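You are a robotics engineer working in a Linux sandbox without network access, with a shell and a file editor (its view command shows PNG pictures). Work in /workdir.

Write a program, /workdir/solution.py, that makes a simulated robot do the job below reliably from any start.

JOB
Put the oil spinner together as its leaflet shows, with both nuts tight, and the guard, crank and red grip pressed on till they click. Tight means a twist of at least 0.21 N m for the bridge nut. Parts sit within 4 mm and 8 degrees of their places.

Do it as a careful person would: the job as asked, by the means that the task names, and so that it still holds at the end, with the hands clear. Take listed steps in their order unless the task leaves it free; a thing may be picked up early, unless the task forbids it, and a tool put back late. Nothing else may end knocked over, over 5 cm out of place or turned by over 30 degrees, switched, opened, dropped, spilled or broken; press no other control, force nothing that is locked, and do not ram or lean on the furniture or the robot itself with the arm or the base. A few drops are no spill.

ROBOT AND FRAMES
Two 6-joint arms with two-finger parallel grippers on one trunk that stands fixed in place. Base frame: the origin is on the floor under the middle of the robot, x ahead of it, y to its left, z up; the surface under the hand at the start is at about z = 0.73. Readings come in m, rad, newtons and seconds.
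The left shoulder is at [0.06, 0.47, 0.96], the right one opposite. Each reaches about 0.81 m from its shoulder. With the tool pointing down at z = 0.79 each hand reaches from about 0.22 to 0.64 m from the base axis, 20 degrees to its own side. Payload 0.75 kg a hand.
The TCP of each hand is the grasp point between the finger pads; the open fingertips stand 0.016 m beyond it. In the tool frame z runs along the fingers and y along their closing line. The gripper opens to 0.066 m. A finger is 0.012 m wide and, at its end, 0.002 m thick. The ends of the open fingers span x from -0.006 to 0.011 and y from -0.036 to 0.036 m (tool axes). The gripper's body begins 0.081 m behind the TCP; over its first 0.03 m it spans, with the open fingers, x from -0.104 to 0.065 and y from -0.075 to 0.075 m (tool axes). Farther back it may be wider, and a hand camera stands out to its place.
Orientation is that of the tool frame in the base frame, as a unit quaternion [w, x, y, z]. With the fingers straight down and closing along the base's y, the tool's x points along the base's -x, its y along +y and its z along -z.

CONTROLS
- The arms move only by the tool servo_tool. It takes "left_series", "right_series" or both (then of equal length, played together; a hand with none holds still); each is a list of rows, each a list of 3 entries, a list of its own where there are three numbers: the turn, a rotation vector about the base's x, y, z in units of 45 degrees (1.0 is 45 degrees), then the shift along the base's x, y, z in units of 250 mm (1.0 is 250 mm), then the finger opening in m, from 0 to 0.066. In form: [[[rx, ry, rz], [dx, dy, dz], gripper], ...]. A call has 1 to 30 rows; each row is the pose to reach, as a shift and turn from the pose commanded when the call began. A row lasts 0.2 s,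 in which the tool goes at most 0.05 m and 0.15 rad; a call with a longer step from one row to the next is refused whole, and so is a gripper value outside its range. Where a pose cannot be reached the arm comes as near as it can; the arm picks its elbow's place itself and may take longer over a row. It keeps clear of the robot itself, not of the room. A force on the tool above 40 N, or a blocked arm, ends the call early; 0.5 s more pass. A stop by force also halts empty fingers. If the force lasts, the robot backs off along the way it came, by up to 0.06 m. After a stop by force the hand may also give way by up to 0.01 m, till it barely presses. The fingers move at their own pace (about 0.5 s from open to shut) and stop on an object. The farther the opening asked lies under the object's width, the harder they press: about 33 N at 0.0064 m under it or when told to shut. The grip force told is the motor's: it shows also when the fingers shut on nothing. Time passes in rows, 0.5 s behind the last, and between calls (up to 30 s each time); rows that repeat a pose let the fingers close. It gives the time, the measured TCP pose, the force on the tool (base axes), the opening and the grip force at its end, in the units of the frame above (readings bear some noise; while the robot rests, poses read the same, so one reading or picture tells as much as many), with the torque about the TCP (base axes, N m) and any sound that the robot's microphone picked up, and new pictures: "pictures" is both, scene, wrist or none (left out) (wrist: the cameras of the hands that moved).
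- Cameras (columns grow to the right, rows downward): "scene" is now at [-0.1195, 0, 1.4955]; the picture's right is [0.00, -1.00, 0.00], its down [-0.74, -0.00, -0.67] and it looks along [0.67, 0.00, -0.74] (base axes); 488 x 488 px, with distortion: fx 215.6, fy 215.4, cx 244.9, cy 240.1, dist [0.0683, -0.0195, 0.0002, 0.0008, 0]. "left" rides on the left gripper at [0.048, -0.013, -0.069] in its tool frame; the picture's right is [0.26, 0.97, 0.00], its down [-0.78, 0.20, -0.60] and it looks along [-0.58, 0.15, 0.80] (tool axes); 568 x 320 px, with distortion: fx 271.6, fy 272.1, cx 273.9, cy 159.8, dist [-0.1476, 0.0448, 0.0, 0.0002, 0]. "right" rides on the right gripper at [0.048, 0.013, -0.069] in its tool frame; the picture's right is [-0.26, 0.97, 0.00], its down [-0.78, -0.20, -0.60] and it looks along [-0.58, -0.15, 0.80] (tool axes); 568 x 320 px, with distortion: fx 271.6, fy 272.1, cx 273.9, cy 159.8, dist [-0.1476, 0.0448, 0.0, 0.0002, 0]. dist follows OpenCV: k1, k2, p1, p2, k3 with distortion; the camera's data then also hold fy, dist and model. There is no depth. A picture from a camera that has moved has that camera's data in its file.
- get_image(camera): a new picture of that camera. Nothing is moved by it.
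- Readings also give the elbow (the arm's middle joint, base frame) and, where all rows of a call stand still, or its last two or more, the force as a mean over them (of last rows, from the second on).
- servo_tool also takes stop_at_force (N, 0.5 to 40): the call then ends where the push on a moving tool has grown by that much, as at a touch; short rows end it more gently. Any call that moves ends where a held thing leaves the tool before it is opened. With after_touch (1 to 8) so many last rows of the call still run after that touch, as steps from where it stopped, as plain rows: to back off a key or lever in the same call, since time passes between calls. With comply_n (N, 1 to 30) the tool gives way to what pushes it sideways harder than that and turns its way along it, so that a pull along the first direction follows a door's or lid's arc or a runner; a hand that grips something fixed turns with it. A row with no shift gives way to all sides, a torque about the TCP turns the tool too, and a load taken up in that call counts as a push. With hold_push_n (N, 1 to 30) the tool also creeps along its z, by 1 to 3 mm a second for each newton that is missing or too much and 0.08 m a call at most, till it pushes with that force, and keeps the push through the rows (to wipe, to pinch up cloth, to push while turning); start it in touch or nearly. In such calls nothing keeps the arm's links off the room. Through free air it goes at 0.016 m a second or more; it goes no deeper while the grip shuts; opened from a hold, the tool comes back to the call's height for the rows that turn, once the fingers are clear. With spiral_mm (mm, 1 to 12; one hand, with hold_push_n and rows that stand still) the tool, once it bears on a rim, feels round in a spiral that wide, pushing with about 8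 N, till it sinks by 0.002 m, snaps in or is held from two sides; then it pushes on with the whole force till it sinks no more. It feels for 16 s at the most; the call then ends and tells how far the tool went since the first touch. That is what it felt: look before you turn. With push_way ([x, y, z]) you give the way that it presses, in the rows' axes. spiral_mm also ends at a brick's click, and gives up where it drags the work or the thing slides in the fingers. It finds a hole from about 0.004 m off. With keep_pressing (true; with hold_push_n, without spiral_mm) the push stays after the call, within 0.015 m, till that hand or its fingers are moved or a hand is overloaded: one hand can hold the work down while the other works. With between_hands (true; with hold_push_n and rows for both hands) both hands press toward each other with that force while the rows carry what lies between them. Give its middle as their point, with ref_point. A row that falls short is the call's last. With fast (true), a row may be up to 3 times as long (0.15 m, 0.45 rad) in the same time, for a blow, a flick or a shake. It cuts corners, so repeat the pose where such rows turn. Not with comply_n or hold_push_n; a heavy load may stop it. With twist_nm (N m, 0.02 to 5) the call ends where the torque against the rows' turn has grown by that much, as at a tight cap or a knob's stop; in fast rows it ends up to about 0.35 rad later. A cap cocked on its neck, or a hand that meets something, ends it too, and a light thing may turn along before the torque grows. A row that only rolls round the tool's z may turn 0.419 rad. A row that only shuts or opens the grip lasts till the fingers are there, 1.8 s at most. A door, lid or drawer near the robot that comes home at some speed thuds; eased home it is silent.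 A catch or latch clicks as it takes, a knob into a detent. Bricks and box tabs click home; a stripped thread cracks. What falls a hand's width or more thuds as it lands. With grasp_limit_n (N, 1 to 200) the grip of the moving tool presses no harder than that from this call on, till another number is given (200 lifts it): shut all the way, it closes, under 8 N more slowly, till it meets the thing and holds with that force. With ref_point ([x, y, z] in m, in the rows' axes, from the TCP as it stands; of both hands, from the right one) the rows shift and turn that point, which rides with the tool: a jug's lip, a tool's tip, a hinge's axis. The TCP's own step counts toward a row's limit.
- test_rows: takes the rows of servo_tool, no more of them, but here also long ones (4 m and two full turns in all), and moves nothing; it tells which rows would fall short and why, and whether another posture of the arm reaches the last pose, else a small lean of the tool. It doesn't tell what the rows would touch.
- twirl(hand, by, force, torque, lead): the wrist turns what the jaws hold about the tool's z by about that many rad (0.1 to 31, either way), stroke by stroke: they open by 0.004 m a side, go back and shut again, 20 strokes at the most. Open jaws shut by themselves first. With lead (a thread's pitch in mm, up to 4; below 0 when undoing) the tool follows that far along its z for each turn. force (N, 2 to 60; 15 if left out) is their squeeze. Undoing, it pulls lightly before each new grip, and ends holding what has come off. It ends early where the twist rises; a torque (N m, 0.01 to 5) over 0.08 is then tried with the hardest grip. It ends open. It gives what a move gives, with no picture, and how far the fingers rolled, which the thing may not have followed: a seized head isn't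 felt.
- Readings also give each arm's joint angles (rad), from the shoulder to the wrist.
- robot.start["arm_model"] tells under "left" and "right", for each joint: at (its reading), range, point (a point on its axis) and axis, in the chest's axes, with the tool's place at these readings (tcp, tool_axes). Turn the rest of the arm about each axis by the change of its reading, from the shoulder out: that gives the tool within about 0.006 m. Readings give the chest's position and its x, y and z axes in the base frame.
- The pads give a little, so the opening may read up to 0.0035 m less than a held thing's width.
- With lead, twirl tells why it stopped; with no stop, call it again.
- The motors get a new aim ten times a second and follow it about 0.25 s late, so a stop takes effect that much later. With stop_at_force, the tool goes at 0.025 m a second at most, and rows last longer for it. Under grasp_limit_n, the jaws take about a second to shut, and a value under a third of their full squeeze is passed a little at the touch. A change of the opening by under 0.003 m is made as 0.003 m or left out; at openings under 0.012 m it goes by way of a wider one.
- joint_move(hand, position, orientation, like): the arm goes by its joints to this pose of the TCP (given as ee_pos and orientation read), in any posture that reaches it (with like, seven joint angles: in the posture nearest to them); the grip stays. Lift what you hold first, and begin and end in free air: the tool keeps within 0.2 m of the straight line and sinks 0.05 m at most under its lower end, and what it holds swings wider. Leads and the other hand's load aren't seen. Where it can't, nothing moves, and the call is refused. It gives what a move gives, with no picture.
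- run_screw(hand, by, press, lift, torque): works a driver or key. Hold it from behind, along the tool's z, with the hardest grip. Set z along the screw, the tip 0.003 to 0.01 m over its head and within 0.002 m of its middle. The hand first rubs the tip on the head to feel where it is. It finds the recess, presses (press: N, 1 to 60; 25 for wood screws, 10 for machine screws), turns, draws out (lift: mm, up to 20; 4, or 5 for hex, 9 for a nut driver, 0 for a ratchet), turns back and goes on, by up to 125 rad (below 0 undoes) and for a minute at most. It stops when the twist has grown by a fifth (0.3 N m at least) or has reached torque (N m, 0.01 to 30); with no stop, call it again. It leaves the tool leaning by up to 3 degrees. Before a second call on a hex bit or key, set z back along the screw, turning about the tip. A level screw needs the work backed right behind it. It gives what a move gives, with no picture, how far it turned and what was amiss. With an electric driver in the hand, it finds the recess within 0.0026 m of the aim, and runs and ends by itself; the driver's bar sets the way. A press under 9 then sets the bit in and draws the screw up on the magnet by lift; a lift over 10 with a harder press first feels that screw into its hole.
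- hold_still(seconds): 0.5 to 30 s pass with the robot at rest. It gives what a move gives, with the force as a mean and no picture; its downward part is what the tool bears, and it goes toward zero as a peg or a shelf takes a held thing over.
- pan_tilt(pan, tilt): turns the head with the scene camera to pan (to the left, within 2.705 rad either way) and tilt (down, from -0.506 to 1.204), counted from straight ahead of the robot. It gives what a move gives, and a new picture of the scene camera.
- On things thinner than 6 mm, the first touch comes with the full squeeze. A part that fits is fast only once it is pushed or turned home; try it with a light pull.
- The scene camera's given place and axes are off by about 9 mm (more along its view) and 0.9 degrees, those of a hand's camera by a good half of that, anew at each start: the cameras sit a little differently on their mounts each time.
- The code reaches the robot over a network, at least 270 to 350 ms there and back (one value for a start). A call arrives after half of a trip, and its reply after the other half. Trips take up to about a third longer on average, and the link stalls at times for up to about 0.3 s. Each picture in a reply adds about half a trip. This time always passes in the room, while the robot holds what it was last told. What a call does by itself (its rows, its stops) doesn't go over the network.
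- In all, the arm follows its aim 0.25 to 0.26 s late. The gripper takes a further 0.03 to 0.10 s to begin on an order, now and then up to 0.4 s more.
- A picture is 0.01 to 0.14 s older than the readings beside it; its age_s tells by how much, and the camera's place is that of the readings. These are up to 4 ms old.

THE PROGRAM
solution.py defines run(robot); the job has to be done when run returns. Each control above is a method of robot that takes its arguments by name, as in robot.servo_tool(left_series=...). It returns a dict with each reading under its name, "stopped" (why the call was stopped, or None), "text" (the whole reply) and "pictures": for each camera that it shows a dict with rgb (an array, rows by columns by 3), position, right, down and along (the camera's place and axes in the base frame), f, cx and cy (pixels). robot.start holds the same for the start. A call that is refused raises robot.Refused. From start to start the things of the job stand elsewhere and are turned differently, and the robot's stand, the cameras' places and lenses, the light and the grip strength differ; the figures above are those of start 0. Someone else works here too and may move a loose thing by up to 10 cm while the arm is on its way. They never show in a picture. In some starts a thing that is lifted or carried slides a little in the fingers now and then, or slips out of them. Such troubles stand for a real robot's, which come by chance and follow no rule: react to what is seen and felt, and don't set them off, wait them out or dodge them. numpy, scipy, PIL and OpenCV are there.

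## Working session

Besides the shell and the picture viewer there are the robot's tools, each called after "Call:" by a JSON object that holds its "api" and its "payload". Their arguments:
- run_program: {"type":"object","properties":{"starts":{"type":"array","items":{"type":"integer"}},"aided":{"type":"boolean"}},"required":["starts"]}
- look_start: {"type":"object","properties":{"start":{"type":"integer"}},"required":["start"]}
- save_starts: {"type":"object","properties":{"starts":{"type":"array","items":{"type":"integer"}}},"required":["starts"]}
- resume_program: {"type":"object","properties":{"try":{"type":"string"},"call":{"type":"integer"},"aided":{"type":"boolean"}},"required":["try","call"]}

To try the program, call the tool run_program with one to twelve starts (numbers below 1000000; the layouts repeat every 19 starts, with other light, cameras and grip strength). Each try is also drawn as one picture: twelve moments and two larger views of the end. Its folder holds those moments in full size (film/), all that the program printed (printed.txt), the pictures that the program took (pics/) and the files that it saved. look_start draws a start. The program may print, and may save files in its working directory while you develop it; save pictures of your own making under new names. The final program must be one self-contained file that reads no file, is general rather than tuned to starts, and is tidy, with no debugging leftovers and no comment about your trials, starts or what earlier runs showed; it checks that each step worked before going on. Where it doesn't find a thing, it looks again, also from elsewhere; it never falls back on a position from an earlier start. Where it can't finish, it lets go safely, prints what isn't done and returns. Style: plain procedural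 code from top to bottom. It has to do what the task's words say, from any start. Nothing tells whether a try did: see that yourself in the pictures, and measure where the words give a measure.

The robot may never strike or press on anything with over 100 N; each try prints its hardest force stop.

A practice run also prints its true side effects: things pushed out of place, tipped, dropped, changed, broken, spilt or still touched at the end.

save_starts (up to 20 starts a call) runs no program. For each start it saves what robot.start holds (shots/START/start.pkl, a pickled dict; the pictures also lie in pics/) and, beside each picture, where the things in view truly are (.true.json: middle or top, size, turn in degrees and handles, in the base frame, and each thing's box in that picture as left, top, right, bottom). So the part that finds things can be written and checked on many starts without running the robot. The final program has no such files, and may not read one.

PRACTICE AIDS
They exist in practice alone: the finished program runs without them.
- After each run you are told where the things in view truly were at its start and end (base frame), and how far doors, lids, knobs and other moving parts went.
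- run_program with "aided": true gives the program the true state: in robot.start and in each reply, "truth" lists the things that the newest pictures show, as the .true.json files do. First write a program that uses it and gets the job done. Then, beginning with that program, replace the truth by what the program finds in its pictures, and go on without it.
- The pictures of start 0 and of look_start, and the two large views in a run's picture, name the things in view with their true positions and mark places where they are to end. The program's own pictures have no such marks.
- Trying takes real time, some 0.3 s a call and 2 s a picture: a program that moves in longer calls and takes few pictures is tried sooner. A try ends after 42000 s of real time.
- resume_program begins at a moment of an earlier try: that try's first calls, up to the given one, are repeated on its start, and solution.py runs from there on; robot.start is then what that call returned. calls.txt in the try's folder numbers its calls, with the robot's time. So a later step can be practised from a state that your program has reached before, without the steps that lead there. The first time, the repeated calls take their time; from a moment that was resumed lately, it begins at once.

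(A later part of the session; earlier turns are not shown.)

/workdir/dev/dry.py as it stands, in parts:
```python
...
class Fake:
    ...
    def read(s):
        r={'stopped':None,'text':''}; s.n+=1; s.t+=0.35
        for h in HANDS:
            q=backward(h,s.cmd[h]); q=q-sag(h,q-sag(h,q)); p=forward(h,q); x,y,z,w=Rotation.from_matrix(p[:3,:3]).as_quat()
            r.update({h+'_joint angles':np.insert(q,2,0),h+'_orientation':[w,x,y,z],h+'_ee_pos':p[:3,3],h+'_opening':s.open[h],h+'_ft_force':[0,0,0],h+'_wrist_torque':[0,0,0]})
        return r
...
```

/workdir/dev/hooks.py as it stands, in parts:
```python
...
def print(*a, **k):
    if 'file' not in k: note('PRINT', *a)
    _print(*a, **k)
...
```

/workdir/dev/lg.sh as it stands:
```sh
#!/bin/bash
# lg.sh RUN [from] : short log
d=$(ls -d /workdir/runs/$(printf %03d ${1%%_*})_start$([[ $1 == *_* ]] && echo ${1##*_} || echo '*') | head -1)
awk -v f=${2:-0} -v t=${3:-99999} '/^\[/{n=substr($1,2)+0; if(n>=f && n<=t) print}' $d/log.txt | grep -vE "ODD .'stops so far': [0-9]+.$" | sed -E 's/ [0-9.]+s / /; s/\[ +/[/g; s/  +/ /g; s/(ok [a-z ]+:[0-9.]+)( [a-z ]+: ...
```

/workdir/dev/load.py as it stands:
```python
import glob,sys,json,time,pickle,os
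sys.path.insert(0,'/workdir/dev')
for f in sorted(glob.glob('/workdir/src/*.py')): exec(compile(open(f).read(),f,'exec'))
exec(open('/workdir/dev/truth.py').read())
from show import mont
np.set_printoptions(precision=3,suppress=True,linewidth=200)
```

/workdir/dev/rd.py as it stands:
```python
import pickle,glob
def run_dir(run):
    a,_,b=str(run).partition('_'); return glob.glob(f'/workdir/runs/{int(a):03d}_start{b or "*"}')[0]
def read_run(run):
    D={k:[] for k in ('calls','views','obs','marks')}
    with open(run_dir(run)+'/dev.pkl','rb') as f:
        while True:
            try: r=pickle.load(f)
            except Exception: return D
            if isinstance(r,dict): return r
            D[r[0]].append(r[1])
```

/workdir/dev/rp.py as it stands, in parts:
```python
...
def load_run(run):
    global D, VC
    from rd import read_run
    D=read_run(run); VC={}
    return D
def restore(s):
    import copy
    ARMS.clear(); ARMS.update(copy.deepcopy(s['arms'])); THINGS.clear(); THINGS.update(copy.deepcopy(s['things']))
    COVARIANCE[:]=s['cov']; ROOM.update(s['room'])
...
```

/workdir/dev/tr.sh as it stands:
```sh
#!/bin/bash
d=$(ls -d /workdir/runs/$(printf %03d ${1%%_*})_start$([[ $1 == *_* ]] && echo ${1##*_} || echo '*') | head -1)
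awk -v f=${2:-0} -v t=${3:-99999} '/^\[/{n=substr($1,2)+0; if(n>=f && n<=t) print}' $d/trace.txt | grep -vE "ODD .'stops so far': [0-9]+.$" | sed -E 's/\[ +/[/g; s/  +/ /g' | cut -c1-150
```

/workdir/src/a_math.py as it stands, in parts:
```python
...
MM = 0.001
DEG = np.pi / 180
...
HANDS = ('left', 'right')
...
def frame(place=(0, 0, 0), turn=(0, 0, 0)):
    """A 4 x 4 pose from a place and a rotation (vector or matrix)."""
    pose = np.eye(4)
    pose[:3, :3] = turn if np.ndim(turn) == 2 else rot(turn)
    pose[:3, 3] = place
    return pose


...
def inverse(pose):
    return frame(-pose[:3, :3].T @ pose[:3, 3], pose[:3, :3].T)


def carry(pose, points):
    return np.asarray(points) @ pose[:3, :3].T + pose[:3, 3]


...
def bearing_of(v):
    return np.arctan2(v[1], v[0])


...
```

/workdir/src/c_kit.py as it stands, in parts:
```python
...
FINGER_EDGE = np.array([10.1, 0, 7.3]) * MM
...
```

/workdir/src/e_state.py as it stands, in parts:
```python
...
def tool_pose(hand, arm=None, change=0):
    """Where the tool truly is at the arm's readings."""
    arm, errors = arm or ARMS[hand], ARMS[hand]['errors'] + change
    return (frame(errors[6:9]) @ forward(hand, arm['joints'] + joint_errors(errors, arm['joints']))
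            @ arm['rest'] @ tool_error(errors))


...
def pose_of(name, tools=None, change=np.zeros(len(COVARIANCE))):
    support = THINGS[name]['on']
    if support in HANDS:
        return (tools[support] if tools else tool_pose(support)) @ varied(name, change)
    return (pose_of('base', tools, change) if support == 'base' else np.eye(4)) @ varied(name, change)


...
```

View /workdir/tmp/v.png

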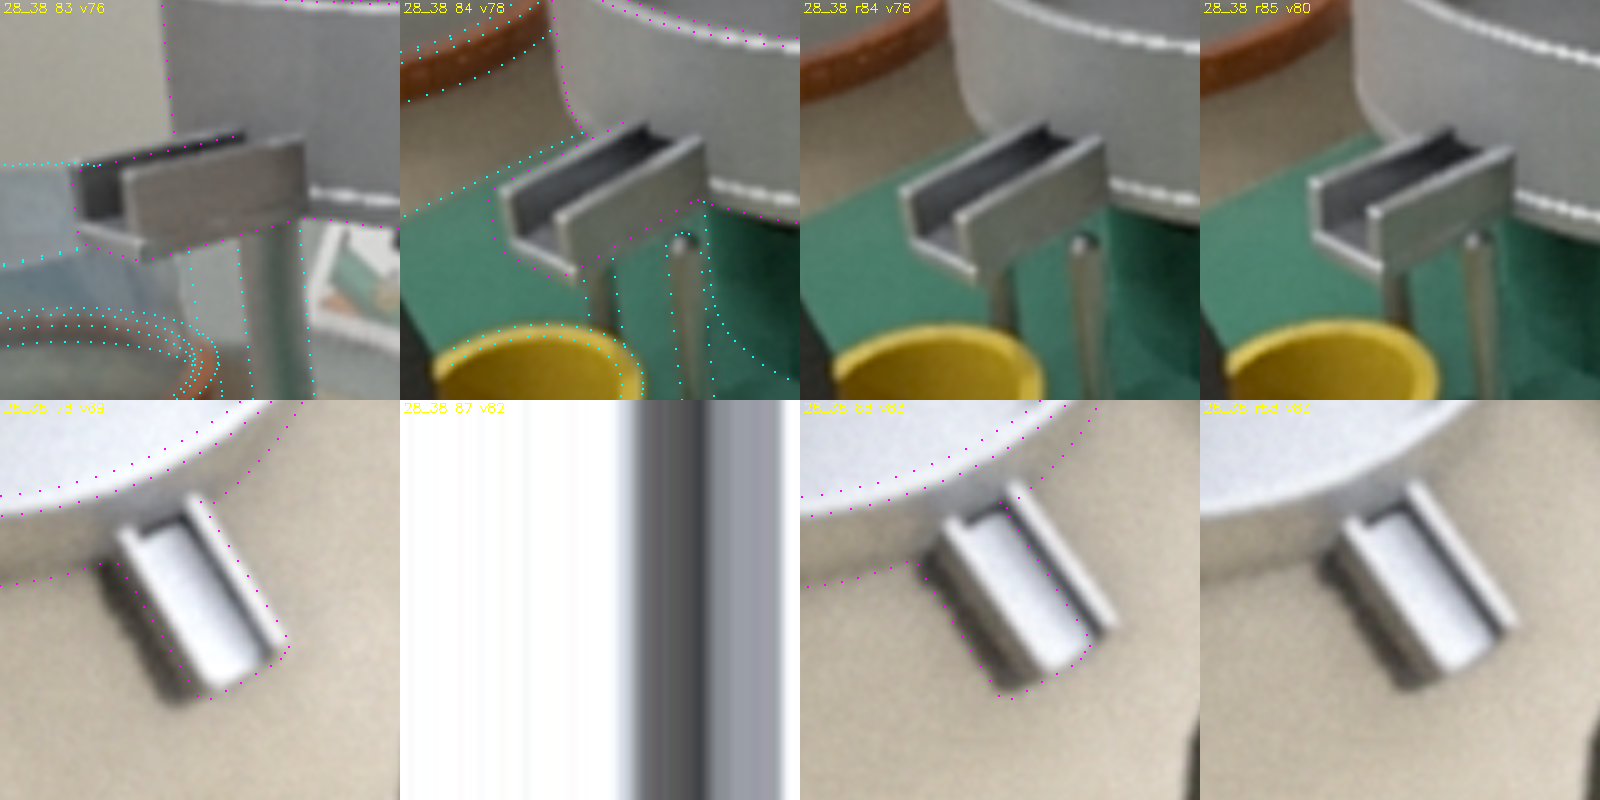

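```bash
cd /workdir && dev/lg.sh 28_38 335 560 | grep -v "mark.*\(put_on\|bring\|take\)" | cut -c1-150 | sed -E 's/ x2=[0-9]+//' | head -70
```

```text
[349] obs97 lr ok pan:0.81 pan@left [417.3 18.2 795.9] tilt 0.4 yaw 0.9 | err [-1.7 -3.8 -1.1] T0 Y2
[349] mark24 >> let_go pan
[355] obs98 lr ok pan:0.75 pan@base [417.4 18.5 795.5] tilt 0.3 yaw 1.2 | err [-1.6 -3.5 -0.5] T0 Y2
[355] mark25 >> install bush
[355] PLAN bush left seat | strain 0.5 az -120 slant 10 at [324.1 443.6 738.0] | strain 0.0 az -49 slant 10 at [430.1 18.7 796.3] 0.1s
[361] obs99 l ok bush:0.80 bush@table [324. 443.7 745.1] tilt 0.1 | err [4. -2.3 0.1] T0 Y-93
[363] obs100 l ok bush:0.83 bush@table [324. 443.6 745.1] tilt 0.1 | err [4. -2.4 0.1] T0 Y-93
[367] obs101 l ok bush:0.79 bush@table [324. 443.7 745.1] tilt 0.1 | err [4. -2.3 0.1] T0 Y-93
[373] obs102 l ok bush:0.66 bush@left [326.2 444.1 777.2] tilt 1.2 | err [4.2 -2.9 0.2] T1 Y-93
[378] obs103 lr ok bush:0.73 cup:0.39 bush@left [426. 18. 872.7] tilt 1.7 | err [-2. -4. -0.3] T1 Y-22
[378] mark29 >> slide_on bush
[381] obs104 lr ok bush:0.78 cup:0.38 bush@left [429.1 18.4 862.7] tilt 0.5 | err [-1.9 -4.6 -0.3] T1 Y-22
[397] obs105 lr ok bush:0.65 cup:0.36 bush@left [429.6 19.1 803.5] tilt 0.3 | err [-1.4 -3.9 -0.5] T1 Y-22
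[397] mark30 >> let_go bush
[403] obs106 lr ok bush:0.80 cup:0.37 bush@base [429.4 18.8 802.9] tilt 0.9 | err [-1.6 -4.2 -0.1] T0 Y-22
[403] mark31 >> install basket
[403] PLAN basket right seat | strain 0.2 az 110 slant 20 at [236.3 -175.1 738.0] | strain 0.1 az 50 slant 20 at [429.8 18.5 810.3] 0.0s
[408] obs107 r ok basket:0.70 basket@table [236.1 -176.5 797. ] tilt 0.2 | err [-2.9 -4.5 -0. ] T0 Y-77
[410] obs108 r ok basket:0.68 basket@table [236.1 -176.6 797. ] tilt 0.1 | err [-2.9 -4.6 -0. ] T0 Y-77
[414] obs109 r ok basket:0.64 basket@table [236.1 -176.6 796.9] tilt 0.0 | err [-2.9 -4.6 -0.1] T0 Y-77
[419] obs110 r ok basket:0.65 basket@right [236.1 -177.4 826.2] tilt 1.4 | err [-2.9 -4.4 0.2] T0 Y-78
[424] obs111 lr ok basket:0.63 cup:0.20 bush:0.62 basket@right [429.8 17.4 920. ] tilt 1.1 | err [-2.2 -4.6 1. ] T2 Y-137
[424] mark35 >> slide_on basket
[431] obs112 lr ok basket:0.64 cup:0.20 bush:0.59 basket@right [430.1 19.1 914.9] tilt 0.3 | err [-1.9 -3.9 -0.1] T1 Y-137
[457] obs113 lr ok basket:0.65 cup:0.20 bush:0.00 basket@right [430.2 18.9 869.7] tilt 0.5 | err [-1.8 -4.1 0.7] T0 Y-140
[457] mark36 >> let_go basket
[463] obs114 lr ok basket:0.76 cup:0.19 bush:0.00 basket@base [429.8 18.8 869.8] tilt 0.8 | err [-1.2 -4.2 0.8] T0 Y-140
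[463] mark37 >> install guard
[463] PLAN guard left seat | strain 0.0 az -40 slant 5 at [439.4 261.0 738.2] | strain 0.0 az -89 slant 5 at [430.7 18.7 802.5] 0.0s
[468] obs115 l ok guard:0.70 guard@table [439.3 261. 771.3] tilt 0.4 | err [1.3 -4. 0.3] T0 Y171
[470] obs116 l ok guard:0.65 guard@table [439.1 260.9 771.3] tilt 0.5 | err [1.1 -4.1 0.3] T0 Y171
[474] obs117 l ok guard:0.67 guard@table [439.2 260.9 771.3] tilt 0.5 | err [1.2 -4.1 0.3] T0 Y171
[479] obs118 l ok guard:0.67 guard@left [438.5 260.6 800.6] tilt 0.2 | err [1.5 -4.4 0.6] T0 Y171
[484] obs119 lr ok guard:0.64 basket:0.59 pan:0.75 cup:0.86 bush:0.00 guard@left [430.8 20. 900.5] tilt 0.5 | err [-2.2 -4. 0.5] T1 Y122
[484] mark41 >> slide_on guard
[488] obs120 lr ok guard:0.65 bush:0.00 guard@left [429.6 18.6 897.9] tilt 0.2 | err [-2.4 -4.4 -0.1] T0 Y122
[503] obs121 lr ok guard:0.74 basket:0.52 pan:0.78 cup:0.84 bush:0.00 guard@left [430.2 20.1 846.2] tilt 0.2 | err [-1.8 -3.9 0.2] T0 Y122
[509] obs122 lr ok guard:0.74 basket:0.54 pan:0.75 cup:0.86 bush:0.00 guard@left [430.2 19.1 836. ] tilt 0.2 | err [-1.8 -3.9 -0. ] T0 Y122
[509] mark42 >> let_go guard
[515] obs123 lr ok guard:0.72 bush:0.00 guard@base [430.1 18.7 836.1] tilt 0.0 | err [-1.9 -4.3 0.1] T0 Y122
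[515] mark43 >> press_guard 
[520] obs124 lr ok guard:0.73 pan:0.12 cup:0.00 bush:0.00 guard@base [430.1 18.5 836.1] tilt 0.1 | err [-1.9 -4.5 0.1] T0 Y122
[529] mark44 >> press_home ('left', 'right')
[545] << press_home False
[553] << press_guard False
[555] obs125 lr ok guard:0.75 pan:0.06 cup:0.00 bush:0.00 guard@base [430.2 18.4 836.1] tilt 0.1 | err [-1.8 -4.6 0.1] T0 Y122
[555] mark45 >> press_guard 
[559] obs126 lr ok guard:0.72 pan:0.11 cup:0.00 bush:0.00 guard@base [430.1 18.5 836.1] tilt 0.1 | err [-1.9 -4.5 0.1] T0 Y122
```

```bash
cd /workdir && for s in 38 40 42 43 45 50 53 49; do echo "== $s"; grep -E "heard|press_guard|press_home" runs/028_start$s/log.txt | cut -c1-80 | head -8| tr '\n' ';'; echo; done; dev/tr.sh 28_38 503 553; dev/tr.sh 28_40 | awk '/>> press_guard/{p=1} />> install lid/{p=0} p'
```

```text
== 38
[515] mark43 >> press_guard ;[529] mark44 >> press_home ('left', 'right');[545] << press_home False;[553] << press_guard False;[555] mark45 >> press_guard ;[566] mark46 >> press_home ('left', 'right');[582] << press_home False;[590] << press_guard False;
== 40
[431] mark37 >> press_guard ;[444] mark38 >> press_home ('left', 'right');[450] ODD {'heard': 'snap'};[607] ODD {'heard': 'thud'};
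== 42
[597] mark44 >> press_guard ;[606] mark45 >> press_home ('left', 'right');[611] ODD {'heard': 'snap'};
== 43
[515] mark42 >> press_guard ;[530] mark43 >> press_home ('left', 'right');[535] ODD {'heard': 'snap'};
== 45
[414] mark37 >> press_guard ;[426] mark38 >> press_home ('left', 'right');[430] ODD {'heard': 'snap'};[462] ODD {'stopped': 'stopped in row 8 (right hand): the held thing left the to;
== 50
[476] mark45 >> press_guard ;[489] mark46 >> press_home ('left', 'right');[494] ODD {'heard': 'snap'};
== 53
[493] mark37 >> press_guard ;[504] mark38 >> press_home ('left', 'right');[508] ODD {'heard': 'snap'};
== 49
[536] mark45 >> press_guard ;[549] mark46 >> press_home ('left', 'right');[554] ODD {'heard': 'snap', 'stops so far': '1, the hardest at 40 N'};
[504] l feed want [0.1 -0.8 -3.0] miss [-0.3 0.5 -0.5] 0.3d z=71.6 F [-3.5 5.8 0.2] 
[505] l feed want [0.2 -0.5 -4.0] miss [-0.1 -0.2 0.0] 0.0d z=67.7 F [0.1 -1.6 0.9] 
[506] l feed want [0.0 0.0 -4.0] miss [0.2 -0.0 1.3] 0.2d z=65.0 F [-2.1 2.8 3.8] 
[507] l feed want [0.0 0.0 -1.3] miss [-0.4 -0.3 0.8] 0.2d z=64.5 F [3.4 -8.1 0.5] 
[509] >> let_go guard
[510] l EASE moved [0.1 -0.2 0.6] open 2.9 F [-4.6 5.3 -2.0] T [-14. -5. 2.] lag [0 0 3 0 -3 0]
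[511] l SET_GRIP moved [0.0 0.0 0.1] open 8.1 F [-2.8 4.4 -1.2] T [-10. 0. 3.] lag [0 0 3 0 -3 0]
[512] l glide want [-0.1 1.1 20.9] miss [0.6 -1.5 -0.8] 0.3d z=142.5 F [2.5 -5.2 -3.4] 
[513] l glide want [-0.7 2.6 21.8] miss [0.4 -0.3 -2.1] 0.4d z=162.2 F [1.0 -1.9 -4.9] 
[515] >> press_guard 
[521] l settle want [2.0 -0.4 -9.8] miss [-0.5 0.7 0.8] 0.1d z=143.0 F [-2.9 3.0 2.7] 
[522] l feed want [0.0 -0.0 -3.0] miss [0.9 -0.2 0.7] 0.3d z=140.6 F [0.2 0.7 2.1] 
[523] l feed want [0.0 -0.0 -4.0] miss [-0.5 -0.6 1.1] 0.3d z=137.7 F [-3.5 2.4 2.5] 
[524] l feed want [0.0 -0.0 -4.8] miss [0.8 -0.7 4.4] 1.0d z=137.3 F [-2.0 1.6 6.1] 
[525] r settle want [0.1 -0.1 -9.5] miss [2.1 -0.1 0.2] 0.3d z=142.4 F [1.0 1.3 3.2] 
[526] r settle want [-2.1 0.1 -0.2] miss [1.9 -0.4 -0.2] 0.7d z=142.0 F [4.0 3.9 -2.1] 
[527] r settle want [-1.9 0.4 0.2] miss [-0.7 -0.6 -0.9] 0.5d z=141.3 F [1.5 0.2 -4.7] 
[528] r feed want [-0.0 -0.0 -3.0] miss [-0.9 -0.5 0.2] 0.2d z=138.5 F [1.7 1.5 2.2] 
[529] r feed want [0.8 0.6 -4.0] miss [0.2 0.9 2.8] 0.4d z=137.3 F [-3.9 -4.7 4.8] 
[529] >> press_home ('left', 'right')
[530] l press_home want [0.0 0.0 -1.2] miss [0.2 -0.1 1.1] 0.2d z=137.1 F [-1.9 3.4 8.5] push 3.0 guard[432, 23, 836]T0
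[531] r press_home want [-0.0 -0.1 -1.2] miss [0.2 0.2 1.0] 0.2d z=137.0 F [0.9 0.6 6.1] push 3.0 guard[432, 23, 836]T0
[532] l press_home want [-0.2 0.1 -1.2] miss [0.3 -0.1 1.0] 0.5d z=136.8 F [-1.8 3.2 10.0] push 5.0 guard[432, 23, 836]T0
[533] r press_home want [-0.2 -0.1 -1.2] miss [-0.2 -0.0 0.5] 0.2d z=136.1 F [-2.8 -1.6 9.2] push 5.0 guard[432, 23, 836]T1
[534] l press_home want [0.1 0.0 -1.2] miss [0.2 0.0 1.1] 0.6d z=135.9 F [-6.2 6.2 13.6] push 7.0 guard[432, 23, 836]T1
[535] r press_home want [0.2 0.0 -1.2] miss [0.1 0.1 1.0] 0.6d z=136.0 F [-4.0 -4.6 13.1] push 7.0 guard[432, 23, 836]T1
[536] l press_home want [-0.4 -0.0 -1.2] miss [0.2 0.1 1.2] 0.6d z=135.9 F [-2.6 2.2 13.7] push 9.0 guard[432, 23, 836]T1
[537] r press_home want [-0.1 -0.1 -1.2] miss [0.1 0.1 1.2] 0.6d z=136.0 F [-4.5 -4.3 15.0] push 9.0 guard[432, 23, 836]T1
[538] l press_home want [-0.1 -0.1 -1.2] miss [0.2 0.2 1.2] 0.8d z=135.9 F [-1.8 0.2 16.3] push 11.0 guard[432, 23, 836]T1
[539] r press_home want [-0.2 -0.2 -1.2] miss [0.2 0.2 1.0] 1.1d z=135.9 F [-3.0 -2.9 17.2] push 11.0 guard[432, 23, 836]T1
[540] l press_home want [-0.2 -0.2 -1.2] miss [0.4 -0.2 1.7] 0.6d z=136.4 F [-5.3 5.6 18.7] push 13.0 guard[432, 23, 836]T1
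[541] r press_home want [-0.5 -0.2 -1.2] miss [0.3 -0.0 1.1] 1.4d z=135.9 F [1.5 1.9 16.5] push 13.0 guard[432, 23, 836]T1
[542] l press_home want [-0.3 0.4 -1.2] miss [0.4 -0.5 1.2] 0.7d z=136.6 F [-2.0 2.8 22.7] push 15.0 guard[432, 23, 836]T1
[543] r press_home want [-0.3 0.0 -1.2] miss [0.3 0.1 1.2] 0.8d z=135.9 F [-0.3 0.6 20.7] push 15.0 guard[432, 23, 836]T1
[544] l press_home want [-0.5 0.4 -1.2] miss [0.5 -0.1 1.1] 0.8d z=136.5 F [-3.0 1.6 25.1] push 17.0 guard[432, 23, 836]T1
[545] r press_home want [-0.2 -0.3 -1.2] miss [0.2 0.3 1.1] 1.2d z=136.0 F [-0.6 1.0 22.9] push 17.0 guard[432, 23, 836]T1
[546] l press_guard want [0.0 0.0 0.0] miss [0.2 -0.4 0.4] 0.3d z=136.7 F [-0.1 -0.8 4.8] push 5 guard[432, 22, 836]T1
[547] r press_guard want [0.0 0.0 0.0] miss [-0.4 0.2 0.4] 0.5d z=136.2 F [1.5 0.1 4.4] push 5 guard[432, 23, 836]T1
[548] l EASE moved [0.6 0.1 -0.1] open 13.9 F [0.3 2.5 1.3] T [12. -2. -2.] lag [2 0 1 3 0 -7]
[549] r EASE moved [0.5 0.2 0.5] open 14.2 F [1.3 1.1 -0.2] T [7. 1. 2.] lag [-2 1 0 -9 -1 5]
[550] l glide want [-3.9 9.3 14.5] miss [1.7 -0.6 0.3] 0.6d z=151.6 F [4.4 -3.7 -5.6] 
[551] l glide want [-5.6 9.9 14.2] miss [0.4 1.1 1.5] 0.3d z=167.3 F [4.6 -3.2 -4.6] 
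[552] r glide want [-3.7 -9.3 14.6] miss [-1.7 2.0 0.4] 0.4d z=152.1 F [4.7 5.1 -5.4] 
[553] r glide want [-1.9 -11.3 14.2] miss [0.6 0.1 -0.6] 0.2d z=165.7 F [5.3 4.5 -4.2] 
[431] >> press_guard 
[436] l settle want [-2.9 0.5 -13.9] miss [-0.7 -0.7 0.9] 0.3d z=143.2 F [-0.6 0.2 1.1] 
[437] l feed want [0.0 -0.0 -3.0] miss [-0.1 0.3 0.5] 0.4d z=140.7 F [-1.1 1.5 2.3] 
[438] l feed want [-0.0 -0.0 -4.0] miss [-0.1 -0.1 0.7] 0.3d z=137.4 F [0.0 0.6 2.0] 
[439] l feed want [0.1 0.1 -4.4] miss [0.1 -0.2 4.2] 0.2d z=137.3 F [0.8 0.3 3.3] 
[440] r settle want [-2.6 -0.4 -14.6] miss [-0.8 0.2 -3.1] 0.4d z=139.3 F [1.4 1.5 3.3] 
[441] r settle want [0.8 -0.2 3.1] miss [-0.8 0.1 -3.5] 0.3d z=138.9 F [1.1 0.3 -2.8] 
[442] r settle want [0.8 -0.1 3.5] miss [-1.3 0.2 -3.8] 0.4d z=138.6 F [-1.1 -0.7 -3.7] 
[443] r settle want [1.3 -0.2 3.8] miss [-0.9 0.7 -2.9] 0.5d z=139.5 F [-0.5 -0.2 -4.7] 
[444] r feed want [0.1 -0.1 -3.0] miss [-0.1 -0.5 2.1] 0.4d z=138.7 F [1.9 1.8 1.7] 
[444] >> press_home ('left', 'right')
[445] l press_home want [0.0 0.0 -1.2] miss [0.0 0.2 1.0] 0.4d z=137.0 F [1.8 -0.4 6.6] push 3.0 guard[584, 20, 836]T0
[446] r press_home want [0.0 0.1 -1.2] miss [0.2 -0.1 0.5] 0.1d z=138.0 F [-2.1 -1.8 4.4] push 3.0 guard[584, 20, 836]T0
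[447] l press_home want [-0.0 -0.1 -1.2] miss [0.0 -0.2 1.0] 0.4d z=136.8 F [-3.6 2.5 9.3] push 5.0 guard[583, 20, 836]T0
[448] r press_home want [-0.2 0.1 -1.2] miss [0.2 -0.1 0.9] 0.2d z=137.5 F [-1.0 -0.7 6.5] push 5.0 guard[583, 20, 836]T0
[449] l press_home want [-0.1 0.2 -1.2] miss [0.1 0.3 0.5] 0.2d z=135.9 F [-4.8 3.9 12.5] push 7.0 guard[583, 20, 836]T1
[450] ODD {'heard': 'snap'}
[450] r press_home want [0.2 -0.2 -1.2] miss [0.1 0.2 0.8] 0.4d z=136.5 F [-0.6 -0.4 8.4] push 7.0 guard[583, 20, 835]T0
[451] l press_guard want [0.0 0.0 0.0] miss [-0.2 0.1 0.1] 0.1d z=135.9 F [2.8 -3.1 4.7] push 5 guard[583, 20, 835]T0
[452] r press_guard want [0.0 0.0 0.0] miss [-0.2 -0.1 -0.1] 0.8d z=136.4 F [-0.5 0.0 4.2] push 5 guard[583, 20, 835]T0
[453] l EASE moved [0.0 -0.1 0.1] open 13.9 F [2.0 -2.5 -0.1] T [15. -2. 5.] lag [0 0 -2 -2 0 2]
[454] r EASE moved [-0.1 0.0 -0.0] open 14.3 F [-1.3 -0.2 -0.5] T [18. 5. 7.] lag [0 0 2 10 0 -14]
[455] l glide want [-5.3 8.4 14.6] miss [0.1 0.6 -4.5] 0.4d z=146.2 F [6.1 -5.5 -4.7] 
[456] l glide want [-5.5 7.9 19.1] miss [-2.5 0.7 -2.1] 0.4d z=163.3 F [6.4 -4.4 -4.1] 
[457] r glide want [-3.7 -9.2 14.7] miss [0.3 0.9 -0.0] 0.2d z=151.1 F [8.5 5.8 -4.5] 
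[458] r glide want [-4.1 -10.1 14.7] miss [0.4 1.4 0.1] 0.4d z=165.9 F [8.8 5.7 -4.0] 
```

```bash
cd /workdir && grep -c heard runs/028_start38/log.txt; dev/tr.sh 28_38 553 | grep -E "r press_home.*push 17|r press_guard" | cut -c1-150 | awk '{print $1,$3,$13,$15,$16,$17,$(NF-2),$(NF-1),$NF}'; cat > tmp/q.py <<'E'
import sys; A=sys.argv[1:]; __name__='z'
exec(open('/workdir/dev/rp.py').read())
for run in ('38','40','42','43','45','50','53','49'):
    load_run('28_'+run)
    for m in [m for m in D['marks'] if m['f']=='press_home'][:3]:
        restore(m['state']); g=inverse(frame(pose_of('guard')[:3,3]))
        print(run,m['n'],[(np.round(carry(g@tool_pose(h),FINGER_EDGE)/MM), round(np.arccos(-tool_pose(h)[2,2])/DEG), round(bearing_of(tool_pose(h)[:3,2])/DEG)) for h in HANDS])
E
OMP_NUM_THREADS=1 python tmp/q.py | sed 's/array//g'; OMP_NUM_THREADS=1 python dev/rp.py 28_38 2 1.5 0 r122 r124
```

```text
1
[582] press_home z=135.3 [0.4 0.1 23.8] guard[432, 23, 835]T0
[584] press_guard z=135.5 [-0.6 0.4 4.3] guard[432, 23, 835]T0
[618] press_home z=135.2 [-4.4 -6.9 28.7] guard[432, 23, 835]T0
[620] press_guard z=135.7 [-4.1 -4.0 7.0] guard[433, 23, 835]T0
[656] press_home z=135.1 [-3.0 -2.2 25.7] guard[432, 23, 835]T0
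[658] press_guard z=135.3 [-6.0 -7.8 8.9] guard[432, 23, 835]T0
[692] press_home z=135.3 [-4.5 -6.2 25.5] guard[433, 23, 835]T0
[694] press_guard z=135.8 [2.1 0.2 4.8] guard[433, 23, 835]T0
[731] press_home z=135.1 [-0.6 2.5 22.5] guard[433, 22, 835]T0
[733] press_guard z=135.6 [-0.7 -0.7 4.0] guard[433, 22, 835]T0
[769] press_home z=135.3 [-1.9 -0.7 25.3] guard[433, 22, 835]T0
[771] press_guard z=135.6 [-3.6 -4.2 6.2] guard[433, 22, 835]T0
[807] press_home z=135.4 [1.9 2.5 22.7] guard[433, 22, 835]T0
[809] press_guard z=135.7 [1.6 2.3 4.0] guard[433, 22, 835]T0
[845] press_home z=135.0 [-3.2 -0.8 23.4] guard[433, 22, 835]T0
[847] press_guard z=135.5 [-0.2 1.5 3.7] guard[433, 22, 835]T0
[883] press_home z=135.7 [1.5 2.4 22.0] guard[433, 22, 835]T0
[885] press_guard z=136.1 [4.4 3.9 2.6] guard[433, 22, 835]T0
[921] press_home z=134.9 [-1.4 -3.6 25.6] guard[433, 22, 835]T0
[923] press_guard z=135.2 [-0.8 2.3 6.9] guard[433, 22, 835]T0
[959] press_home z=134.8 [-0.5 2.1 22.9] guard[433, 22, 835]T0
[961] press_guard z=135.0 [-1.7 -1.4 6.5] guard[433, 22, 835]T0
[997] press_home z=135.3 [-1.0 -0.1 23.0] guard[433, 22, 835]T0
[999] press_guard z=135.6 [2.8 5.2 3.1] guard[433, 21, 835]T0
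38 529 [(([-35.,  55.,  66.]), 66, -67), (([-35., -56.,  66.]), 65, 69)]
38 566 [(([-34.,  56.,  66.]), 65, -67), (([-34., -56.,  66.]), 65, 69)]
38 602 [(([-36.,  56.,  66.]), 66, -67), (([-34., -55.,  66.]), 65, 68)]
40 444 [(([-36.,  56.,  66.]), 65, -58), (([-36., -56.,  68.]), 65, 68)]
42 606 [(([-36.,  55.,  73.]), 66, -65), (([-33., -56.,  66.]), 65, 61)]
43 530 [(([-24.,  59.,  67.]), 66, -38), (([-32., -55.,  66.]), 66, 70)]
45 426 [(([-32.,  57.,  66.]), 65, -58), (([-35., -57.,  67.]), 65, 68)]
50 489 [(([-33.,  56.,  66.]), 65, -58), (([-35., -55.,  66.]), 65, 68)]
53 504 [(([-35.,  56.,  67.]), 65, -68), (([-35., -54.,  66.]), 65, 58)]
49 549 [(([-35.,  55.,  66.]), 66, -56), (([-33., -56.,  66.]), 66, 70)]
```

View /workdir/tmp/v.png

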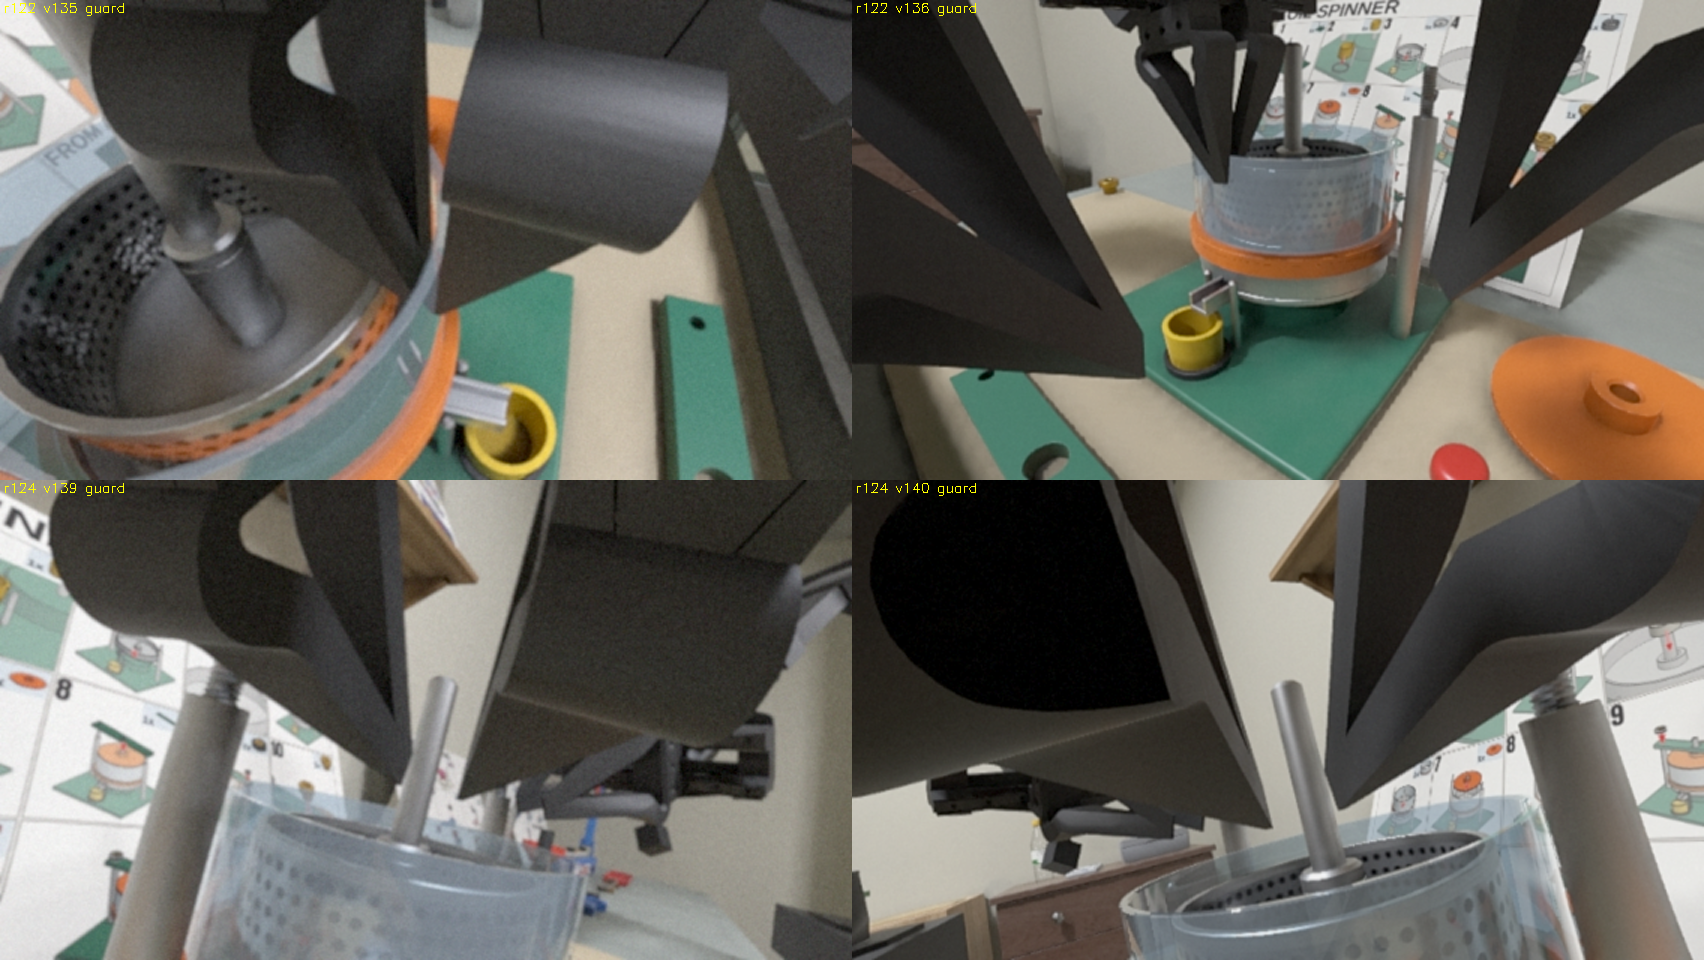

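```bash
cd /workdir && grep -B2 -A2 heard runs/028_start38/log.txt | cut -c1-200; dev/tr.sh 28_38 566 584 | cut -c1-150; python - <<'E'
import sys; sys.path.insert(0,'/workdir/dev')
from rd import read_run
D=read_run('28_38')
for c in D['calls']:
    if c['r'].get('heard') or any('sound' in k or 'hear' in k for k in c['r']): print(c['n'],c['k'],{k:v for k,v in c['r'].items() if 'hear' in k or 'sound' in k})
print(D['calls'][575]['r'].keys())
E
sed -n 570,580p runs/028_start38/calls.txt | cut -c1-200
```

```text
[656] ODD {'stops so far': 1}
[656] << press_home False
[657] ODD {'heard': 'snap', 'stops so far': 1}
[658] ODD {'stops so far': 1}
[659] ODD {'stops so far': 1}
[566] r feed want [0.0 -0.0 -4.6] miss [0.4 0.3 4.1] 0.5d z=137.0 F [-3.3 -4.1 9.6] 
[566] >> press_home ('left', 'right')
[567] l press_home want [0.0 0.0 -1.2] miss [0.1 0.1 1.0] 0.4d z=137.2 F [-3.2 3.4 10.1] push 3.0 guard[432, 23, 836]T0
[568] r press_home want [-0.1 -0.0 -1.2] miss [0.2 0.2 1.0] 0.4d z=136.6 F [-1.2 -2.9 7.7] push 3.0 guard[432, 23, 836]T0
[569] l press_home want [-0.2 -0.2 -1.2] miss [-0.2 0.4 0.6] 0.5d z=136.1 F [-0.5 1.5 11.0] push 5.0 guard[432, 23, 836]T1
[570] r press_home want [0.1 -0.1 -1.2] miss [-0.1 0.1 1.0] 0.3d z=135.9 F [-3.9 -5.1 11.0] push 5.0 guard[432, 23, 836]T1
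[571] l press_home want [0.2 -0.3 -1.2] miss [0.2 0.4 1.0] 0.6d z=136.0 F [-7.3 7.0 17.2] push 7.0 guard[432, 23, 836]T1
[572] r press_home want [-0.1 -0.0 -1.2] miss [0.2 -0.1 1.1] 0.6d z=135.7 F [-2.6 -4.8 12.7] push 7.0 guard[432, 23, 836]T1
[573] l press_home want [-0.2 -0.3 -1.2] miss [0.2 0.3 1.2] 0.7d z=136.0 F [-4.3 4.8 15.3] push 9.0 guard[432, 23, 836]T1
[574] r press_home want [-0.2 0.1 -1.2] miss [0.2 -0.1 1.2] 0.7d z=135.7 F [-3.1 -2.0 13.9] push 9.0 guard[432, 23, 836]T1
[575] l press_home want [-0.2 -0.3 -1.2] miss [0.5 0.2 1.3] 0.7d z=136.0 F [-4.4 5.6 19.8] push 11.0 guard[432, 23, 836]T1
[576] r press_home want [-0.3 0.2 -1.2] miss [0.6 -0.2 1.2] 0.4d z=135.6 F [-3.4 -4.6 16.3] push 11.0 guard[432, 23, 836]T0
[577] l press_home want [-0.6 -0.2 -1.2] miss [0.9 -0.0 0.9] 0.8d z=135.7 F [-3.8 4.7 19.8] push 13.0 guard[432, 23, 835]T0
[578] r press_home want [-0.7 0.1 -1.2] miss [0.8 -0.2 1.1] 1.1d z=135.3 F [-1.8 -2.2 18.4] push 13.0 guard[432, 23, 835]T0
[579] l press_home want [-0.8 0.1 -1.2] miss [0.8 -0.0 1.3] 0.9d z=135.8 F [1.4 -1.7 22.9] push 15.0 guard[432, 23, 835]T0
[580] r press_home want [-0.8 0.1 -1.2] miss [0.7 -0.0 1.2] 0.8d z=135.2 F [1.9 1.4 22.0] push 15.0 guard[432, 23, 835]T0
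[581] l press_home want [-0.8 0.0 -1.2] miss [0.8 -0.0 1.2] 0.9d z=135.8 F [0.1 -2.6 23.4] push 17.0 guard[432, 23, 835]T0
[582] r press_home want [-0.7 0.0 -1.2] miss [0.9 0.0 1.2] 0.9d z=135.3 F [0.4 0.1 23.8] push 17.0 guard[432, 23, 835]T0
[583] l press_guard want [0.0 0.0 0.0] miss [-0.8 -0.2 -0.1] 0.6d z=135.7 F [4.4 -5.2 1.1] push 5 guard[432, 23, 835]T0
[584] r press_guard want [0.0 0.0 0.0] miss [-0.2 -0.1 0.2] 0.6d z=135.5 F [-0.6 0.4 4.3] push 5 guard[432, 23, 835]T0
657 servo_tool {'heard': 'snap'}
dict_keys(['stopped', 't', 'left_ee_pos', 'left_orientation', 'left_ft_force', 'left_wrist_torque', 'left_opening', 'left_finger_force', 'left_joint angles', 'left_elbow', 'right_ee_pos', 'right_orientation', 'right_ft_force', 'right_wrist_torque', 'right_opening', 'right_finger_force', 'right_joint angles', 'right_elbow', "right joints allow a turn about the tool's z of", 'chest position', 'chest axes', 'head pan, tilt', 'stops so far', 'truth'])
570 1086.5 s servo_tool
571 1087.8 s servo_tool
572 1089.0 s servo_tool
573 1090.2 s servo_tool
574 1091.5 s servo_tool
575 1092.8 s servo_tool
576 1094.0 s servo_tool
577 1095.2 s servo_tool
578 1096.5 s servo_tool
579 1097.7 s servo_tool
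580 1099.0 s servo_tool
```

```bash
cd /workdir && cat > dev/l.sh <<'E'
#!/bin/bash
# l.sh RUN from to : shortest log
/workdir/dev/lg.sh "$@" | grep -v "mark.*\(put_on\|bring\|take\)" | sed -E 's/ x2=[0-9]+//; s/( (cup|pan|bush|basket|guard|lid|bridge|base|right nut|left nut|bearing|crank):[0-9.]+)( (cup|pan|bush|basket|guard|lid|bridge|base|right nut|left nut|bearing|crank):[0-9.]+)+/\1/; s/strain/s/g' | cut -c1-150
E
chmod +x dev/l.sh; dev/l.sh 28_40 585 635; echo; dev/l.sh 28_45 | awk '/install right nut/{p=1} p' | head -22;  echo; dev/l.sh 28_50 | awk '/install right nut/{p=1} p' | head -34
```

```text
[593] obs143 lr ok right nut:0.83 right nut@right [581. -67.4 917.5] tilt 0.9 | err [-2. 0.6 0.5] T0 Y-170
[593] mark56 >> screw_down right nut
[599] MOVED cup [0.487, 0.019, 0.763] [0.493, 0.012, 0.763] tilt 0
[599] MOVED pan [0.57, 0.019, 0.796] [0.576, 0.017, 0.796] tilt 0
[599] MOVED bush [0.583, 0.02, 0.803] [0.589, 0.018, 0.803] tilt 0
[599] MOVED basket [0.583, 0.02, 0.869] [0.589, 0.018, 0.869] tilt 0
[599] MOVED lid [0.583, 0.02, 0.874] [0.589, 0.018, 0.874] tilt 0
[599] MOVED bridge [0.583, 0.021, 0.896] [0.589, 0.018, 0.896] tilt 0
[599] MOVED guard [0.583, 0.019, 0.835] [0.589, 0.018, 0.835] tilt 0
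[599] MOVED base [0.559, 0.02, 0.827] [0.565, 0.016, 0.827] tilt 0
[601] obs144 r ok right nut:0.87 right nut@base [590.8 -69. 917.5] tilt 1.4 | err [-3.2 2. 0.5] T0 Y-174
[607] ODD {'heard': 'thud'}
[612] ODD {'stopped': 'stopped in row 19 (right hand): the held thing left the tool; the commanded pose is now the measured one', 'stopped in row 19 (
[612] PRINT right nut: the right arm stopped short: stopped in row 19 (right hand): the held thing left the tool; the commanded pose is now the measur
[612] mark57 >> recover right nut
[615] mark58 >> inspect ['right nut']
[620] obs145 lr FAIL right nut:0.22 right nut@base [588.7 -68.2 916.8] tilt 0.1 | err [-66.3 54.8 171.8] T180 Y165
[620] << inspect False
[627] obs146 spot right nut 0.64[652. -122.] 0.36[732. -38.] 0.34[684. 2.] 0.34[692. -58.]
[631] obs147 recognise 0.78 right nut@table [654. -122.3 743.8] tilt 170.7 | err [-1. 0.7 -1.2] T180 Y165
[631] obs148 r ok right nut:0.75 right nut@table [654.2 -122.2 743.9] tilt 170.6 | err [-0.8 0.8 -1.1] T180 Y165
[631] obs149 r ok right nut:0.71 right nut@table [653.9 -122.2 744. ] tilt 170.7 | err [-1.1 0.8 -1. ] T180 Y165
[631] PRINT right nut: no hand has room to take the right nut; looking again
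[631] mark59 >> recover right nut
[635] obs150 spot right nut 0.63[652. -122.] 0.44[828. -30.] 0.42[736. -2.] 0.38[820. -58.]

[608] mark57 >> install right nut
[608] PLAN right nut right spot | s 0.0 az 60 slant 10 at [420.3 -201.3 738.1] | s 0.0 az 60 slant 10 at [389.9 0.0 738.0] 1.2s
[612] obs151 r ok right nut:0.84 right nut@table [420.7 -201.2 745.6] tilt 0.1 | err [-2.3 0.8 0.6] T0 Y-177
[614] obs152 r ok right nut:0.83 right nut@table [420.3 -201.1 745.6] tilt 0.1 | err [-2.7 0.9 0.6] T0 Y-177
[618] obs153 r ok right nut:0.79 right nut@table [420.3 -201.4 745.7] tilt 0.2 | err [-2.7 0.6 0.7] T0 Y-177
[623] obs154 r ok right nut:0.77 right nut@right [421.9 -200.9 777.2] tilt 1.1 | err [-3.1 1.1 0.2] T0 Y-177
[623] mark59 >> put_down right nut
[625] obs155 r ok right nut:0.77 right nut@right [390.1 -0.5 767.1] tilt 0.2 | err [-2.9 0.5 -0.9] T1 Y-177
[630] mark60 >> let_go right nut
[635] obs156 r ok right nut:0.83 right nut@table [389.9 0.2 745.5] tilt 0.0 | err [-3.1 1.2 0.5] T0 Y-177
[635] PLAN right nut left seat | s 0.3 az -10 slant 40 at [389.8 0.2 738.0] | s 1.8 az -40 slant 40 at [580.4 33.4 901.7] 0.3s
[641] obs157 l ok right nut:0.81 right nut@table [390.4 0.2 745.5] tilt 0.0 | err [-2.6 1.2 0.5] T0 Y-177
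[643] obs158 l ok right nut:0.81 right nut@table [390.6 0.1 745.6] tilt 0.1 | err [-2.4 1.1 0.6] T0 Y-177
[647] obs159 l ok right nut:0.56 right nut@table [390.6 0.1 745.7] tilt 0.1 | err [-2.4 1.1 0.7] T0 Y-177
[652] obs160 l FAIL right nut:0.30 right nut@left [391.7 -0.8 775.3] tilt 0.2 | err [-2.3 0.2 0.3] T0 Y-176
[652] PRINT right nut: the right nut did not come along; looking again
[652] mark62 >> recover right nut
[654] mark63 >> put_down right nut
[656] obs161 l FAIL right nut:0.37 right nut@left [391. -1.5 770.2] tilt 0.4 | err [-2. 0.5 0.2] T0 Y-176
[662] mark64 >> let_go right nut
[667] obs162 l ok right nut:0.78 right nut@table [390.6 -1.1 745.6] tilt 0.1 | err [-2.4 0.9 0.6] T0 Y-176
[667] PLAN right nut left seat | s 0.3 az -10 slant 40 at [390.6 -1.0 738.1] | s 1.9 az -40 slant 40 at [580.4 33.4 901.7] 0.3s

[620] mark59 >> install right nut
[620] PLAN right nut right seat | s 0.5 az 100 slant 45 at [481.3 -404.5 738.0] | s 0.2 az 40 slant 45 at [585.6 -68.0 901.6] 0.1s
[624] obs150 r ok right nut:0.81 right nut@table [481.1 -404.3 745.6] tilt 0.1 | err [3.1 -0.3 0.6] T0 Y96
[626] obs151 r ok right nut:0.71 right nut@table [481.1 -404.3 745.6] tilt 0.1 | err [3.1 -0.3 0.6] T0 Y96
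[630] obs152 r ok right nut:0.49 right nut@table [481.1 -404.3 745.6] tilt 0.0 | err [3.1 -0.3 0.6] T0 Y96
[635] obs153 r FAIL right nut:0.39 right nut@right [482.1 -404.6 774.6] tilt 0.3 | err [3.1 -0.6 0.6] T0 Y96
[635] PRINT right nut: the right nut did not come along; looking again
[635] mark61 >> recover right nut
[637] mark62 >> put_down right nut
[640] obs154 r ok right nut:0.37 right nut@right [591.1 -188.8 769.2] tilt 5.8 | err [4.1 0.2 1.2] T1 Y-15
[644] mark63 >> let_go right nut
[649] obs155 r ok right nut:0.72 right nut@table [590. -190.7 745.5] tilt 0.1 | err [3. -0.7 0.5] T0 Y-15
[649] PLAN right nut right seat | s 0.3 az -10 slant 40 at [589.9 -190.7 738.0] | s 0.6 az 40 slant 40 at [585.6 -68.0 901.6] 0.1s
[651] obs156 r ok right nut:0.78 right nut@table [590.4 -190.9 745.5] tilt 0.1 | err [3.4 -0.9 0.5] T0 Y-15
[653] obs157 r ok right nut:0.76 right nut@table [590.4 -190.9 745.5] tilt 0.1 | err [3.4 -0.9 0.5] T0 Y-15
[657] obs158 r ok right nut:0.69 right nut@table [590.4 -191. 745.6] tilt 0.2 | err [3.4 -1. 0.6] T0 Y-15
[663] obs159 r ok right nut:0.41 right nut@right [590.7 -188.8 775.1] tilt 6.0 | err [3.7 0.2 1.1] T1 Y-15
[667] obs160 lr ok right nut:0.47 right nut@right [584.4 -70.1 942.6] tilt 0.3 | err [2.4 0.9 1.6] T7 Y35
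[667] mark67 >> slide_on right nut
[670] obs161 lr ok right nut:0.43 right nut@right [585.9 -67.5 930.8] tilt 0.5 | err [1.9 0.5 1.8] T7 Y35
[683] obs162 lr ok right nut:0.53 right nut@right [585.9 -67.1 918. ] tilt 11.9 | err [2.9 0.9 1. ] T0 Y31
[693] ODD {'stopped': 'stopped in row 5 (right hand): the arm was blocked; the commanded pose is now the measured one', 'stops so far': 1, 'stopped in
[693] PRINT right nut: the right arm stopped short: stopped in row 5 (right hand): the arm was blocked; the commanded pose is now the measured one; lo
[693] mark68 >> recover right nut
[696] PRINT right nut: the right nut sticks; looking again
[696] mark69 >> recover right nut
[699] PRINT right nut: the right nut sticks; looking again
[699] mark70 >> recover right nut
[702] PRINT right nut: the right nut sticks; looking again
[702] mark71 >> recover right nut
[705] PRINT right nut: the right nut sticks; looking again
[705] mark72 >> recover right nut
[708] PRINT right nut: the right nut sticks; looking again
[708] mark73 >> recover right nut
```

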